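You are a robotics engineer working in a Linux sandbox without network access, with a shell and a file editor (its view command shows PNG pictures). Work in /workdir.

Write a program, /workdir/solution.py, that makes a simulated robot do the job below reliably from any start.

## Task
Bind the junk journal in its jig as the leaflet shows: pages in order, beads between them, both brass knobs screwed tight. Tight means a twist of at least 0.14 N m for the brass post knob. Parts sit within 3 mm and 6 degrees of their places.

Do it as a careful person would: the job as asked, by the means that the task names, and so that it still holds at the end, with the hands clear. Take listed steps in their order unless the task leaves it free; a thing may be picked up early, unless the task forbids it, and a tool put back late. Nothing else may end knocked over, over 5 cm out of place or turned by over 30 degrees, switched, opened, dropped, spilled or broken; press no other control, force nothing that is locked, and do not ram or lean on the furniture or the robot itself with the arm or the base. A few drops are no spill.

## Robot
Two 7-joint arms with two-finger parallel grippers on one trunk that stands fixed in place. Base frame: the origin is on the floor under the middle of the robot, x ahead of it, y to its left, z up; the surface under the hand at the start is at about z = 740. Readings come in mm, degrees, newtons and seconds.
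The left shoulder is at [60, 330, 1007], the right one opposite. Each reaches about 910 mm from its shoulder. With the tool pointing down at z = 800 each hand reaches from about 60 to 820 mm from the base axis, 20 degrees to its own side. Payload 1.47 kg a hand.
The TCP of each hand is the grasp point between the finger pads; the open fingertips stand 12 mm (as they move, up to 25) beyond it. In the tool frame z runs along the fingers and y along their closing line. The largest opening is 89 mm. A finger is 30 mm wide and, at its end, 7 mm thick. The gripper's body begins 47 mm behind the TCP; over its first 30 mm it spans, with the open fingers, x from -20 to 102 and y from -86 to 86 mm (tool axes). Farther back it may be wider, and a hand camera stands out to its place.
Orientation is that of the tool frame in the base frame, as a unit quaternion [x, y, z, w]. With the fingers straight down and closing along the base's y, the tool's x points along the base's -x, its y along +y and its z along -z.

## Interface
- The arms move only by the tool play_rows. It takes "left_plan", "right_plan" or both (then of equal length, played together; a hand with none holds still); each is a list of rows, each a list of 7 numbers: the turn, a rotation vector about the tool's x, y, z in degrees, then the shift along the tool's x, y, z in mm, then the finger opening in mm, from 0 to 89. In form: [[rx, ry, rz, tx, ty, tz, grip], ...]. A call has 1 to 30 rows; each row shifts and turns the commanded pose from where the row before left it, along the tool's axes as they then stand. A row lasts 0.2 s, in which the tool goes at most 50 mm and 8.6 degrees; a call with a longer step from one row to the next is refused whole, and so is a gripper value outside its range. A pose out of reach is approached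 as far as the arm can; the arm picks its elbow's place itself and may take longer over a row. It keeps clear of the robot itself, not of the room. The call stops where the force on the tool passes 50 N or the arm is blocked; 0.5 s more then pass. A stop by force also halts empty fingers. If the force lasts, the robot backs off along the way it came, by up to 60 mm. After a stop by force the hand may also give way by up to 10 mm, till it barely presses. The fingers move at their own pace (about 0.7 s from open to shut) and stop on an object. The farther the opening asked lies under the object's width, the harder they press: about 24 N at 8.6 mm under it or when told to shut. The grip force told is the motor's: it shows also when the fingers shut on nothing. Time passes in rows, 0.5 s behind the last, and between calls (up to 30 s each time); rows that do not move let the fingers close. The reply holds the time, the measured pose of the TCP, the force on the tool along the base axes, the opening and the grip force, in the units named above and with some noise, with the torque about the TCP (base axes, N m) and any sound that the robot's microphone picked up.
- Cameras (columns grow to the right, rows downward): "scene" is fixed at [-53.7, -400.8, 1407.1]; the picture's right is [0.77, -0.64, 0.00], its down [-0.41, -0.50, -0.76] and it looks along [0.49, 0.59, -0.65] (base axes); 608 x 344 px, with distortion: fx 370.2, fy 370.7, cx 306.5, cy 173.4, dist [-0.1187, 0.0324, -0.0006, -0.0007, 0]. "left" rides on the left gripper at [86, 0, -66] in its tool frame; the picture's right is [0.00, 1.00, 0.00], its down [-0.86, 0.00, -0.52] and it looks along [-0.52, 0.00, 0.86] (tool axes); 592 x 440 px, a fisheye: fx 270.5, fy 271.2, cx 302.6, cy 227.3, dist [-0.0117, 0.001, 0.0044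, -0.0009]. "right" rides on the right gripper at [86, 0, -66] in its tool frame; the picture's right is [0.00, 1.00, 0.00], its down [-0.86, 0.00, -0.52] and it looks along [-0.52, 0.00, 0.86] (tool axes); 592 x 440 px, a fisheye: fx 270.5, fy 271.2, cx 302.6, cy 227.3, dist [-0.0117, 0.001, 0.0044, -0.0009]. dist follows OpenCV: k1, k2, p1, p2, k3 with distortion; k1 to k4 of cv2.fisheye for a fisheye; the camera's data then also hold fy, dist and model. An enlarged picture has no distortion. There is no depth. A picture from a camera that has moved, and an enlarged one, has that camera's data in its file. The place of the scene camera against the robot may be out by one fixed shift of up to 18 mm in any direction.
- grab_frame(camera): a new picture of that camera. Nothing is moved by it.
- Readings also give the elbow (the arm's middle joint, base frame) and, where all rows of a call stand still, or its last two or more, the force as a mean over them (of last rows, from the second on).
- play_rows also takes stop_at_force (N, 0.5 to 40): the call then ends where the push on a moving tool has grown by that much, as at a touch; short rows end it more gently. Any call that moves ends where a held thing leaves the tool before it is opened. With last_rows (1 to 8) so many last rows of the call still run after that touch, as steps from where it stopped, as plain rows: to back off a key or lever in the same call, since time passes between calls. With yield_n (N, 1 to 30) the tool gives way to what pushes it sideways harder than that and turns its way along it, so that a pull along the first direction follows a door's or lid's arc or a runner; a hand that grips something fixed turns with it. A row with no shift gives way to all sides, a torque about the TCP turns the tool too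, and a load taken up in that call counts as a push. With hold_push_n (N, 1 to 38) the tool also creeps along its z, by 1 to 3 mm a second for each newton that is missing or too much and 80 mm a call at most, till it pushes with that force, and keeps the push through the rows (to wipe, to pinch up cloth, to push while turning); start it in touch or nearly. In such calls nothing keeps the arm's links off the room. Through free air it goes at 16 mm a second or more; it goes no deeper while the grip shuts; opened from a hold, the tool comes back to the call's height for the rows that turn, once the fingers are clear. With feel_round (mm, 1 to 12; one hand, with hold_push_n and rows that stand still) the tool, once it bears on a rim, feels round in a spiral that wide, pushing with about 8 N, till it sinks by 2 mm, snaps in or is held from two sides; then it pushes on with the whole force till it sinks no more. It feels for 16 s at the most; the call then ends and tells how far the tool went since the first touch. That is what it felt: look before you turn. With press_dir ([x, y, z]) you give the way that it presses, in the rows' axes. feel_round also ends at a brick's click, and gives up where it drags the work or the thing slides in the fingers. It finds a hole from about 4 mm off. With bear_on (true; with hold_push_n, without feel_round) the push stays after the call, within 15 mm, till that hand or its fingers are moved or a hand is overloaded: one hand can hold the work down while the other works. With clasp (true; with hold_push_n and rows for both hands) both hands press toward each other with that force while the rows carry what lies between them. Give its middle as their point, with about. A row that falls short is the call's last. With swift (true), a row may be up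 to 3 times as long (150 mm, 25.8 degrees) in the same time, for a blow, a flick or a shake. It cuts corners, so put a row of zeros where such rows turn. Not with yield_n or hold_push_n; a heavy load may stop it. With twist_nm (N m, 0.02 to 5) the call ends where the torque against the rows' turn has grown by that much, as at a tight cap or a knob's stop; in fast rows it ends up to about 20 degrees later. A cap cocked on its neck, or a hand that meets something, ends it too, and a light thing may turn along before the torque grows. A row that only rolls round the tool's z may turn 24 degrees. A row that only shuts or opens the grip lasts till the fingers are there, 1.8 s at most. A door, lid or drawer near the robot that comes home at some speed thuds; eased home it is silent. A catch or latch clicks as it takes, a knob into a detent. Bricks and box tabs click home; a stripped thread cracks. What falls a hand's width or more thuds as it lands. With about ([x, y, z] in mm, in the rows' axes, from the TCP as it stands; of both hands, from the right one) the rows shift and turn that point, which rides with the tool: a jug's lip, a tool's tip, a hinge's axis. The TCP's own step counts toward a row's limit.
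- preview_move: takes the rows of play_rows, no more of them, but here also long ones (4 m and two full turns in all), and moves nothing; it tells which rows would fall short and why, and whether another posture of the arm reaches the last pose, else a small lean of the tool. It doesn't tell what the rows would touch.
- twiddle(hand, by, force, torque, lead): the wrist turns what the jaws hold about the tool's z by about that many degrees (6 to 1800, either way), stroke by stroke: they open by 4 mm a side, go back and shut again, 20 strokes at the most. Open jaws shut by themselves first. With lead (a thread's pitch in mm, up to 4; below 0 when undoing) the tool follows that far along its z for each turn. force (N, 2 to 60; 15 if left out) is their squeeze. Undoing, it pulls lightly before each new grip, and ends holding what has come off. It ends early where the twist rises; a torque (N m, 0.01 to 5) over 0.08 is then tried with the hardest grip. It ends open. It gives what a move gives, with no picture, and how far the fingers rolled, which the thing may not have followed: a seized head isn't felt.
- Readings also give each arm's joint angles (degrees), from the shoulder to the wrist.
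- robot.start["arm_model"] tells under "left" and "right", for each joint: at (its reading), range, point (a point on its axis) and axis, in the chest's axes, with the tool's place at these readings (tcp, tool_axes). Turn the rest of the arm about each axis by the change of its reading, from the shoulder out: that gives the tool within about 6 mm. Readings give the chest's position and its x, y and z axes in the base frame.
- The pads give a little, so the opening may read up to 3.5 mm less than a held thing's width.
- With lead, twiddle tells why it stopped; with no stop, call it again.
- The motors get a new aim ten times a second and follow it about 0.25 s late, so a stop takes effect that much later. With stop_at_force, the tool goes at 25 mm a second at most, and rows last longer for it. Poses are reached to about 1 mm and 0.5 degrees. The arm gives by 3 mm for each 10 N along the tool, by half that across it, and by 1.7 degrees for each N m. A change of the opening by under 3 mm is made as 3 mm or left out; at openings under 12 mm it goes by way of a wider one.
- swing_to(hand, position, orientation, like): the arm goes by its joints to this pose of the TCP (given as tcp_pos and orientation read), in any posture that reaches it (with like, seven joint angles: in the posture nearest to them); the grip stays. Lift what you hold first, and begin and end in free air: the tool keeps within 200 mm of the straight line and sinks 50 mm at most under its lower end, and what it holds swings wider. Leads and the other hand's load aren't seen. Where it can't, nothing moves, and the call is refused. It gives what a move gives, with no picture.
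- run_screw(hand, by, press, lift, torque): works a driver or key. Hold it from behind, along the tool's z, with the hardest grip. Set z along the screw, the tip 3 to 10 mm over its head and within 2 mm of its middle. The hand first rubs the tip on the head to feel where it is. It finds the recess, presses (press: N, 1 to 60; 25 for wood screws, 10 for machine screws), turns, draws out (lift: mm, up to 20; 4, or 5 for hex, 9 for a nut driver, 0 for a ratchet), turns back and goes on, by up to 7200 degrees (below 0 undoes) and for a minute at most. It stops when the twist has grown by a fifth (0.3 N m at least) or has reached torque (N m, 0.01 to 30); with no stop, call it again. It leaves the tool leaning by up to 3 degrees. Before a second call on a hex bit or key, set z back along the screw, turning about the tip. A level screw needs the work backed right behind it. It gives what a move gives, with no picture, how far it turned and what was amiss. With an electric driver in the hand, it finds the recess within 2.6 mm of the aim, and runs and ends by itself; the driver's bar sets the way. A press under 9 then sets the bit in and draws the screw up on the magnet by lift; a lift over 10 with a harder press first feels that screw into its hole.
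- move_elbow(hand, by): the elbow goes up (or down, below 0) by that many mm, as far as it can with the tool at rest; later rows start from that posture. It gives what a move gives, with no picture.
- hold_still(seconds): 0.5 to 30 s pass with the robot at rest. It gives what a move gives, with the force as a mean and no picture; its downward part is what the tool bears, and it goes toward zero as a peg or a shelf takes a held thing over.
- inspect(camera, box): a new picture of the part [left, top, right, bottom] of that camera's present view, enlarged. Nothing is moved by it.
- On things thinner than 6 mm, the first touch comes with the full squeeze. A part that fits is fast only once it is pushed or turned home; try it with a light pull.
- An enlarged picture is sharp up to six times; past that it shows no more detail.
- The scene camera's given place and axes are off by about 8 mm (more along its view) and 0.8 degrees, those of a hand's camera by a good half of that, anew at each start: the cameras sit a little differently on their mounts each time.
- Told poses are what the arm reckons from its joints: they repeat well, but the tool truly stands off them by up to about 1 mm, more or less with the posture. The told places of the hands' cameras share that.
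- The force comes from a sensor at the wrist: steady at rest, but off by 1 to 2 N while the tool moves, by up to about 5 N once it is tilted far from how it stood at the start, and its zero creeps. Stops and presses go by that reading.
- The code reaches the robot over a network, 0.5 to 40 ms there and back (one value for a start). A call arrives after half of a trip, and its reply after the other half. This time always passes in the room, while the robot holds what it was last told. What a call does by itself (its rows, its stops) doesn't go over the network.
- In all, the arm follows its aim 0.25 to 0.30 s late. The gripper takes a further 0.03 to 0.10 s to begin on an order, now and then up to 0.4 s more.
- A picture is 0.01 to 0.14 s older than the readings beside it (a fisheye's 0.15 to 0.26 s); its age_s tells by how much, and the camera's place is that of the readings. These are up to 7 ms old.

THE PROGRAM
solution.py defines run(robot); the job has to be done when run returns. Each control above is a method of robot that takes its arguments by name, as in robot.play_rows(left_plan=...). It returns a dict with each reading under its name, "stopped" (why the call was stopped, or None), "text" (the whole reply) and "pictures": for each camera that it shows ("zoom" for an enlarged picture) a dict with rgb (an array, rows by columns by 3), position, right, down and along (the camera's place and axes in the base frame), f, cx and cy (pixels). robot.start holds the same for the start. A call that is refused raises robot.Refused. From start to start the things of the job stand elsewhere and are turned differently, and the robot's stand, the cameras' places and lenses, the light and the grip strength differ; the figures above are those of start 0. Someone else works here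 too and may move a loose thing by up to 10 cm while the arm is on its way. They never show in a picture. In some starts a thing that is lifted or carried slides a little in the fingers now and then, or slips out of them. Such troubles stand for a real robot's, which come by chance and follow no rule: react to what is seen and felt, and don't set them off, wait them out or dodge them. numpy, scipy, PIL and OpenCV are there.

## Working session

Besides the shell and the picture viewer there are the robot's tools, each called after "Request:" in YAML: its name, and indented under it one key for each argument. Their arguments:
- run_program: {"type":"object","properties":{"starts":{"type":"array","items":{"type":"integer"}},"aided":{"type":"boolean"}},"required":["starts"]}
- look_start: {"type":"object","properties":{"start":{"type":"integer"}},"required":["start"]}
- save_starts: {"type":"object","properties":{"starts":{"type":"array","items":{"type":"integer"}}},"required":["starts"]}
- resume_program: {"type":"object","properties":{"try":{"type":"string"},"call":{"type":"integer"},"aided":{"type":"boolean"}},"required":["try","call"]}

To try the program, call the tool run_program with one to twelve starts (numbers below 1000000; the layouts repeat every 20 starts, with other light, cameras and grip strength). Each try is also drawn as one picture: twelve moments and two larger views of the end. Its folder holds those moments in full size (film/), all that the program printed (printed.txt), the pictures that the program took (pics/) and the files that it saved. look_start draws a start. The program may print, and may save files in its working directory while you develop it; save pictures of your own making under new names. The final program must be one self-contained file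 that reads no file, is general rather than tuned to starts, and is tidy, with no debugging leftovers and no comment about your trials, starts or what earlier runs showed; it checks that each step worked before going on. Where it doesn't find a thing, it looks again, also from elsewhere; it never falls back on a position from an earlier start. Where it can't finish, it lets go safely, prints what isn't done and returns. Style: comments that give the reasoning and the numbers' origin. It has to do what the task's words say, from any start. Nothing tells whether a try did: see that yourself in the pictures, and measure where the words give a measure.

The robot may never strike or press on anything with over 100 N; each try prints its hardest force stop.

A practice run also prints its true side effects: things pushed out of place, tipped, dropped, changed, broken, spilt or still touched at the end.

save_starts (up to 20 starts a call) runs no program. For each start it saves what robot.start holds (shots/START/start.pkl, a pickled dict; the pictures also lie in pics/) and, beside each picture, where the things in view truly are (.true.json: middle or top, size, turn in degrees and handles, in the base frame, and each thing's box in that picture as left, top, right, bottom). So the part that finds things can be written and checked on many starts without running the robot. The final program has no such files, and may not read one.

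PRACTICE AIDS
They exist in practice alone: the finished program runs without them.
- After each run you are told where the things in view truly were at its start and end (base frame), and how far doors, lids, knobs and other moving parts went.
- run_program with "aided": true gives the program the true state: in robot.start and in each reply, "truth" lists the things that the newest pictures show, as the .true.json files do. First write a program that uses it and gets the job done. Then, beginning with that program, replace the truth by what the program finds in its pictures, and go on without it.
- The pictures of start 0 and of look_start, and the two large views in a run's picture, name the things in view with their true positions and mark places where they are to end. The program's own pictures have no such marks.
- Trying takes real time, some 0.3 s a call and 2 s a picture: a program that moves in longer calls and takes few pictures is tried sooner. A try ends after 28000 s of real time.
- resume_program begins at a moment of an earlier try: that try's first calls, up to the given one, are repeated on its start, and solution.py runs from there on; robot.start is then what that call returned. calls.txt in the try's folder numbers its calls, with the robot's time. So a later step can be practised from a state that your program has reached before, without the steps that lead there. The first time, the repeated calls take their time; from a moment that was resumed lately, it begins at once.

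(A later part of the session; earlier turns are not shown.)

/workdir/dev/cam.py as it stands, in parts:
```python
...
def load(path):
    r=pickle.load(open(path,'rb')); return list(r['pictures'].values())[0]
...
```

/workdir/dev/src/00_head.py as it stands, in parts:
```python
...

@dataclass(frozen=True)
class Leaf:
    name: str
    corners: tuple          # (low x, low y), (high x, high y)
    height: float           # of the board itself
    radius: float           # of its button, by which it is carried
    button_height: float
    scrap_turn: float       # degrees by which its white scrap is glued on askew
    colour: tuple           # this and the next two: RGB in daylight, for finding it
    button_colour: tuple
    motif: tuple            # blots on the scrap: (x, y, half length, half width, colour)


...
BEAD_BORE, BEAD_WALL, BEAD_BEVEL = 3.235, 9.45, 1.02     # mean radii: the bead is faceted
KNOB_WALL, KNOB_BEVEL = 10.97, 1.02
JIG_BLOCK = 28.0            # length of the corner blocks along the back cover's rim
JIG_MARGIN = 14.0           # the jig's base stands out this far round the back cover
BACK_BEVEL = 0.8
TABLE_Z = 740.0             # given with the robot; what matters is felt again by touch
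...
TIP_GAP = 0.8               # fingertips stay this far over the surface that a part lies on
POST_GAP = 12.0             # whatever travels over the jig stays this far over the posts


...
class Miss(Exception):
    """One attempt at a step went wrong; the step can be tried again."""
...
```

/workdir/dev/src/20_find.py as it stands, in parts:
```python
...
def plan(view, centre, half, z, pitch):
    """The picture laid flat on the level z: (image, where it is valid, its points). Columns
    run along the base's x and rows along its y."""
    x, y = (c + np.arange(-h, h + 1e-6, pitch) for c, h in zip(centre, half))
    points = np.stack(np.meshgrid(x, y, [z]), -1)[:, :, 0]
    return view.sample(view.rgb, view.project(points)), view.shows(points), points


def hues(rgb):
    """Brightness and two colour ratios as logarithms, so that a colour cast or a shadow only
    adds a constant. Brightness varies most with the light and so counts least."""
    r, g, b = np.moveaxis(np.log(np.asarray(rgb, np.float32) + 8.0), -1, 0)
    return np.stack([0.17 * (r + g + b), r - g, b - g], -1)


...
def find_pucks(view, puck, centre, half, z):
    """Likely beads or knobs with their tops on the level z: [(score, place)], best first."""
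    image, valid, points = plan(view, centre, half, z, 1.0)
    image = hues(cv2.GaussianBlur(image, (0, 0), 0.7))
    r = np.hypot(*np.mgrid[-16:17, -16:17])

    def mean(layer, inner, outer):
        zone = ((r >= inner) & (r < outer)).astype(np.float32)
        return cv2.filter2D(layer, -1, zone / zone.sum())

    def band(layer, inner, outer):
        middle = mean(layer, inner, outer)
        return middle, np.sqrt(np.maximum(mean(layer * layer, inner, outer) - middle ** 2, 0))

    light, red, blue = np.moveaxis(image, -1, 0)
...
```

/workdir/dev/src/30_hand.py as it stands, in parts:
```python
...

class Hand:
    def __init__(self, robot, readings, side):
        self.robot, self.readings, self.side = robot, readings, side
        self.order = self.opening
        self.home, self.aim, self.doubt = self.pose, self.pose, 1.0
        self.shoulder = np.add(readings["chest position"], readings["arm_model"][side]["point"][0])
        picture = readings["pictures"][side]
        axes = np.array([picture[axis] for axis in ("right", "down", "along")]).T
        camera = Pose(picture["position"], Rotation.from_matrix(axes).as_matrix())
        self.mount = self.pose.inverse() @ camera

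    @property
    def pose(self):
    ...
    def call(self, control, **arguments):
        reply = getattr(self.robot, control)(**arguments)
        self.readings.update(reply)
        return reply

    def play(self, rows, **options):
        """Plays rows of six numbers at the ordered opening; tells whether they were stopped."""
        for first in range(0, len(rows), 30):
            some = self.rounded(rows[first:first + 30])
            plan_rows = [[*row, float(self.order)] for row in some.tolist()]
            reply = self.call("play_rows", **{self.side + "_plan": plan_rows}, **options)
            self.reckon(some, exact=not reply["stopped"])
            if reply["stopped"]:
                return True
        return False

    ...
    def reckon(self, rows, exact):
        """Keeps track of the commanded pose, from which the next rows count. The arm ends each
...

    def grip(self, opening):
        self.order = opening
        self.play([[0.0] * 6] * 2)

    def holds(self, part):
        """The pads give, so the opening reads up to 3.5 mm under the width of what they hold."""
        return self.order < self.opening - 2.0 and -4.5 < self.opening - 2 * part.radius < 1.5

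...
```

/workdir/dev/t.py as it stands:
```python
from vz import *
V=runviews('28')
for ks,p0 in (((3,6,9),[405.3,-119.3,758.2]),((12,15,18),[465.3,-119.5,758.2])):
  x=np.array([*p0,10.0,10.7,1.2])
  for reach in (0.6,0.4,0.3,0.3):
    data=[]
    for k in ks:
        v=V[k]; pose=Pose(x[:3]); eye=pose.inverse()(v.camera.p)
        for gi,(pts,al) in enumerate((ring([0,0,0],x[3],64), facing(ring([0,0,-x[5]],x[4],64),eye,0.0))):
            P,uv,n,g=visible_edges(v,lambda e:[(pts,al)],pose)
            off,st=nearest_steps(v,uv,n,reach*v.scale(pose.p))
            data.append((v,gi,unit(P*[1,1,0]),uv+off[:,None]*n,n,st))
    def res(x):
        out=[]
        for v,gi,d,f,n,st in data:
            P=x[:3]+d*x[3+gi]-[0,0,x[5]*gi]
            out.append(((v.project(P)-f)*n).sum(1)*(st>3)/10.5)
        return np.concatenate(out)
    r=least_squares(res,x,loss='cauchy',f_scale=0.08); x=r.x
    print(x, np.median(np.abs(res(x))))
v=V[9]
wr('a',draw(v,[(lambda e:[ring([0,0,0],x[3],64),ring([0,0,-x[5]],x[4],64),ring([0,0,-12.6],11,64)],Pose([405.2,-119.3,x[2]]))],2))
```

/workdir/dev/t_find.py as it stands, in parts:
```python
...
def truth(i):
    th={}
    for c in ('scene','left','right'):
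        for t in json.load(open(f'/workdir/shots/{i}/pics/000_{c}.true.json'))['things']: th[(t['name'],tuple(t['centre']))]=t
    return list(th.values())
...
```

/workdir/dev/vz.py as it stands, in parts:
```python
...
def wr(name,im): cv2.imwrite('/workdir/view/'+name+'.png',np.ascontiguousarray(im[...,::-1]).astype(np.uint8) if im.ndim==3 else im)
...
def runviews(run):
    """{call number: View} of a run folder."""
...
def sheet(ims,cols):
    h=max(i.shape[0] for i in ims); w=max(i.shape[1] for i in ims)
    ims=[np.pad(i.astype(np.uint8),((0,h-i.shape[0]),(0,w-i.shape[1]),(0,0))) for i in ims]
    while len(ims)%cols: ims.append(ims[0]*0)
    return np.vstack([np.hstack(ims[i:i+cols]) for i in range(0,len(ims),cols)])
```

```bash
cd /workdir/dev; cat > /tmp/q.py <<'E'
from t_find import *
for i in range(20):
    T=truth(i); d=pickle.load(open(f'/workdir/shots/{i}/start.pkl','rb'))
    print(i, sorted({t['foot_top_z'][0] for t in T}), sorted({t['name'] for t in T if not any(w in t['name'] for w in ('bead','page','knob','front'))}), len(T), d['left_tcp_pos'], d['right_tcp_pos'], d['chest position'])
E
cp /tmp/q.py t.py; python3 t.py; cat x_id.py; ls /workdir/runs/039_start3 /workdir/runs/039_start3/pics
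```

```text
0 [746.0] [] 16 [435.8, 154.9, 1059.5] [429.8, -173.6, 1029.5] [0.1, -0.1, 1007.1]
1 [746.0] [] 16 [488.7, 215.4, 1000.4] [429.9, -172.7, 1013.2] [-0.0, 0.1, 1006.9]
2 [746.0] [] 16 [439.4, 145.5, 996.2] [475.8, -242.3, 1011.4] [0.1, -0.1, 1006.9]
3 [746.0] [] 16 [372.5, 121.0, 1094.9] [425.9, -294.3, 1008.1] [-0.0, -0.1, 1007.2]
4 [746.0] [] 16 [462.1, 25.4, 1090.2] [405.5, -456.4, 1068.7] [0.1, -0.0, 1006.9]
5 [746.0] [] 16 [461.5, -22.4, 1088.3] [428.4, -493.6, 1037.8] [0.0, 0.1, 1007.0]
6 [746.0] [] 16 [389.8, 35.2, 1090.0] [438.3, -353.8, 1015.6] [0.1, 0.2, 1007.0]
7 [746.0] [] 16 [438.1, 148.9, 992.3] [415.3, -205.2, 1045.2] [0.1, -0.0, 1007.2]
8 [746.0] [] 16 [460.6, 45.7, 997.1] [399.8, -332.6, 1042.2] [-0.0, -0.1, 1007.1]
9 [746.0] [] 16 [462.7, -0.1, 1092.4] [358.3, -293.0, 1097.7] [0.1, -0.1, 1006.9]
10 [746.0] [] 16 [388.3, 51.1, 1059.2] [408.6, -283.8, 1026.5] [0.0, 0.1, 1007.0]
11 [746.0] [] 16 [461.8, 30.5, 1006.8] [391.1, -355.5, 1046.8] [0.0, 0.0, 1006.9]
12 [746.0] [] 16 [426.3, 178.7, 1076.2] [442.6, -247.8, 1079.3] [-0.0, -0.0, 1006.9]
13 [746.0] [] 16 [489.2, 108.5, 990.5] [403.7, -225.9, 1073.1] [-0.1, 0.1, 1006.9]
14 [746.0] [] 16 [366.5, 138.4, 1079.6] [426.2, -180.1, 1025.0] [-0.1, -0.1, 1007.0]
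15 [746.0] [] 16 [380.0, 94.9, 1092.8] [426.8, -179.5, 1046.9] [0.0, 0.0, 1006.9]
16 [746.0] [] 16 [454.6, 86.2, 995.6] [420.9, -309.7, 1007.9] [0.0, -0.0, 1006.9]
17 [746.0] [] 16 [476.9, 240.1, 997.7] [434.6, -159.6, 1041.6] [0.0, 0.0, 1007.0]
18 [746.0] [] 16 [462.5, 18.6, 1058.8] [358.6, -395.6, 1096.9] [-0.0, 0.1, 1007.0]
19 [746.0] [] 16 [437.6, 150.0, 1010.3] [444.5, -231.0, 1061.2] [0.0, -0.1, 1006.8]

def run(robot):
    b = Binder(robot); h = b.left
    rng = np.random.default_rng(1)
    h.order = 18.0
    log = []
    def do(tag, rows_world, **opt):
        R = h.pose.R
        p0 = h.pose.p
        rows = [[0,0,0,*(R.T @ np.array(w, float))] for w in rows_world]
        h.play(rows, **opt)
        log.append((tag, np.sum(rows_world, 0), p0, h.pose.p, h.pose.R, h.readings['left_force'], h.readings['left_joint angles'], h.readings['t']))
    h.go(upright([450, 270, 900], 0))
    for i in range(30):
        do('lat', [[*rng.normal(0, 0.6, 2), 0]])
    for i in range(30):
        do('latz', [[*rng.normal(0, 0.5, 2), -1.2]])
    h.go(upright([450, 270, 900], 0))
    for i in range(30):
        do('latzF', [[*rng.normal(0, 0.5, 2), -1.2]], stop_at_force=3)
    h.go(upright([450, 270, 900], 0))
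    for i in range(20):
        do('zF', [[0, 0, -1.2]], stop_at_force=3)
    for k in range(3):
        h.go(upright([450, 270, 900], 0))
        for i in range(8):
            do('6x1', [[0, 0, -1.0]] * 6, stop_at_force=3)
    for k in range(3):
        h.go(upright([450, 270, 900], 0))
        for i in range(6):
            do('3x4', [[0, 0, -4.0]] * 3, stop_at_force=8)
    h.go(upright([450, 270, 900], 0))
    for i in range(20):
        do('zero', [[0, 0, 0]] * 2)
    _pk.dump(log, open('id.pkl', 'wb'))
/workdir/runs/039_start3:
calls.txt
film
film.png
pics
printed.txt
solution.py

/workdir/runs/039_start3/pics:
000_left.json
000_left.png
000_right.json
000_right.png
000_scene.json
000_scene.png
```

```bash
cd /workdir/dev; python3 - <<'E'
import re
p='src/30_hand.py'; s=open(p).read()
s=s.replace('''class Hand:
    def __init__(self, robot, readings, side):
        self.robot, self.readings, self.side = robot, readings, side
        self.order = self.opening
''','''@dataclass
class Load:
    part: object
    held: Pose              # the part's pose in the tool's frame
    origin: Pose            # where it lay when it was taken


class Hand:
    def __init__(self, robot, readings, side):
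        self.robot, self.readings, self.side = robot, readings, side
        self.order, self.load = self.opening, None
''')
s=s.replace('''        reply = getattr(self.robot, control)(**arguments)
        self.readings.update(reply)
''','''        try:
            reply = getattr(self.robot, control)(**arguments)
        except self.robot.Refused as refusal:
            raise Miss(f"{control} was refused ({refusal})") from refusal
        self.readings.update(reply)
''')
s=s.replace('''            self.reckon(some, exact=not reply["stopped"])
            if reply["stopped"]:
''','''            self.reckon(some, exact=not reply["stopped"] and "hold_push_n" not in options)
            if self.load and not self.holds(self.load.part):
                raise Miss(f"the {self.load.part.name} slipped out of the fingers")
            if reply["stopped"]:
''')
s=s.replace('''    def grip(self, opening):
        self.order = opening
        self.play([[0.0] * 6] * 2)
''','''    def screw(self, degrees, step, **options):
        """Rolls about the tool's z, clockwise from above, and sinks by the knobs' pitch. The
        rows grow and fade over four steps, as a jerk reads like a twist."""
        count = math.ceil(degrees / step) + 3
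        ramp = np.minimum(np.minimum(np.arange(count, 0, -1), np.arange(1, count + 1)), 4.0)
        return self.play([[0.0, 0.0, a, 0.0, 0.0, KNOB_PITCH * a / 360.0]
                          for a in degrees * ramp / ramp.sum()], **options)

    def grip(self, opening):
        self.order = opening
        self.play([[0.0] * 6] * 2)

    def release(self, part):
        self.load = None
        self.grip(2 * part.radius + FINGER_PLAY)
''')
open(p,'w').write(s)

p='src/00_head.py'; s=open(p).read()
s=s.replace('''KNOB_WALL, KNOB_BEVEL = 10.97, 1.02
''','''KNOB_WALL, KNOB_BEVEL = 10.97, 1.02
KNOB_PITCH = 0.8
KNOB_SINK = 3.6             # a knob slides this far onto its post before the thread begins
''')
s=s.replace('''POST_GAP = 12.0             # whatever travels over the jig stays this far over the posts
''','''FINGER_PLAY = 8.0           # the fingers open this much wider than a part: neighbours lie close
SQUEEZE = 9.0               # an order this far under a part's width gives the full grip
POST_GAP = 12.0             # whatever travels over the jig stays this far over the posts
''')
open(p,'w').write(s)

p='src/20_find.py'; s=open(p).read()
s=s.replace('''    image, valid, points = plan(view, centre, half, z, 1.0)
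    image = hues(cv2.GaussianBlur(image, (0, 0), 0.7))
''','''    image, valid, points = plan(view, centre, half, z, 1.0)
    if not valid.any():
        return []
    image = hues(cv2.GaussianBlur(image, (0, 0), 0.7))
''')
s=s.rstrip('\n')+'''


def clutter(view, centre, half, z):
    """Where the colour steps, on a plan of the level z with 2 mm a pixel: (map, its points).
    Wood grain and soft shadows stay under the threshold; what does not show counts as taken."""
    image, valid, points = plan(view, centre, half, z, 2.0)
    image = hues(cv2.GaussianBlur(image, (0, 0), 0.8))
    step = cv2.morphologyEx(image, cv2.MORPH_GRADIENT, np.ones((3, 3), np.uint8))
    return (np.linalg.norm(step, axis=2) > 0.1) | ~valid, points


'''
open(p,'w').write(s)
E
cat > t.py <<'E'
from vz import *
V=runviews('27')
ims=[]
for k in (41,132,299,364+5):
    ks=[j for j in V if V[j].lens.get('model')=='fisheye']
    j=min(ks,key=lambda j:abs(j-k)); v=V[j]
    c=v.camera.p*[1,1,0]+[60,0,0]
    b,pts=clutter(v,c,(200,240),750.)
    im,valid,_=plan(v,c,(200,240),750.,2.0)
    im=im.copy(); im2=im.copy(); im2[b]=0.5*im2[b]+[127,0,0]
    ims+= [cv2.resize(i,None,fx=1.7,fy=1.7) for i in (im,im2)]
wr('a',sheet(ims,4))
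E
python3 t.py
```

```text
(no output)
```

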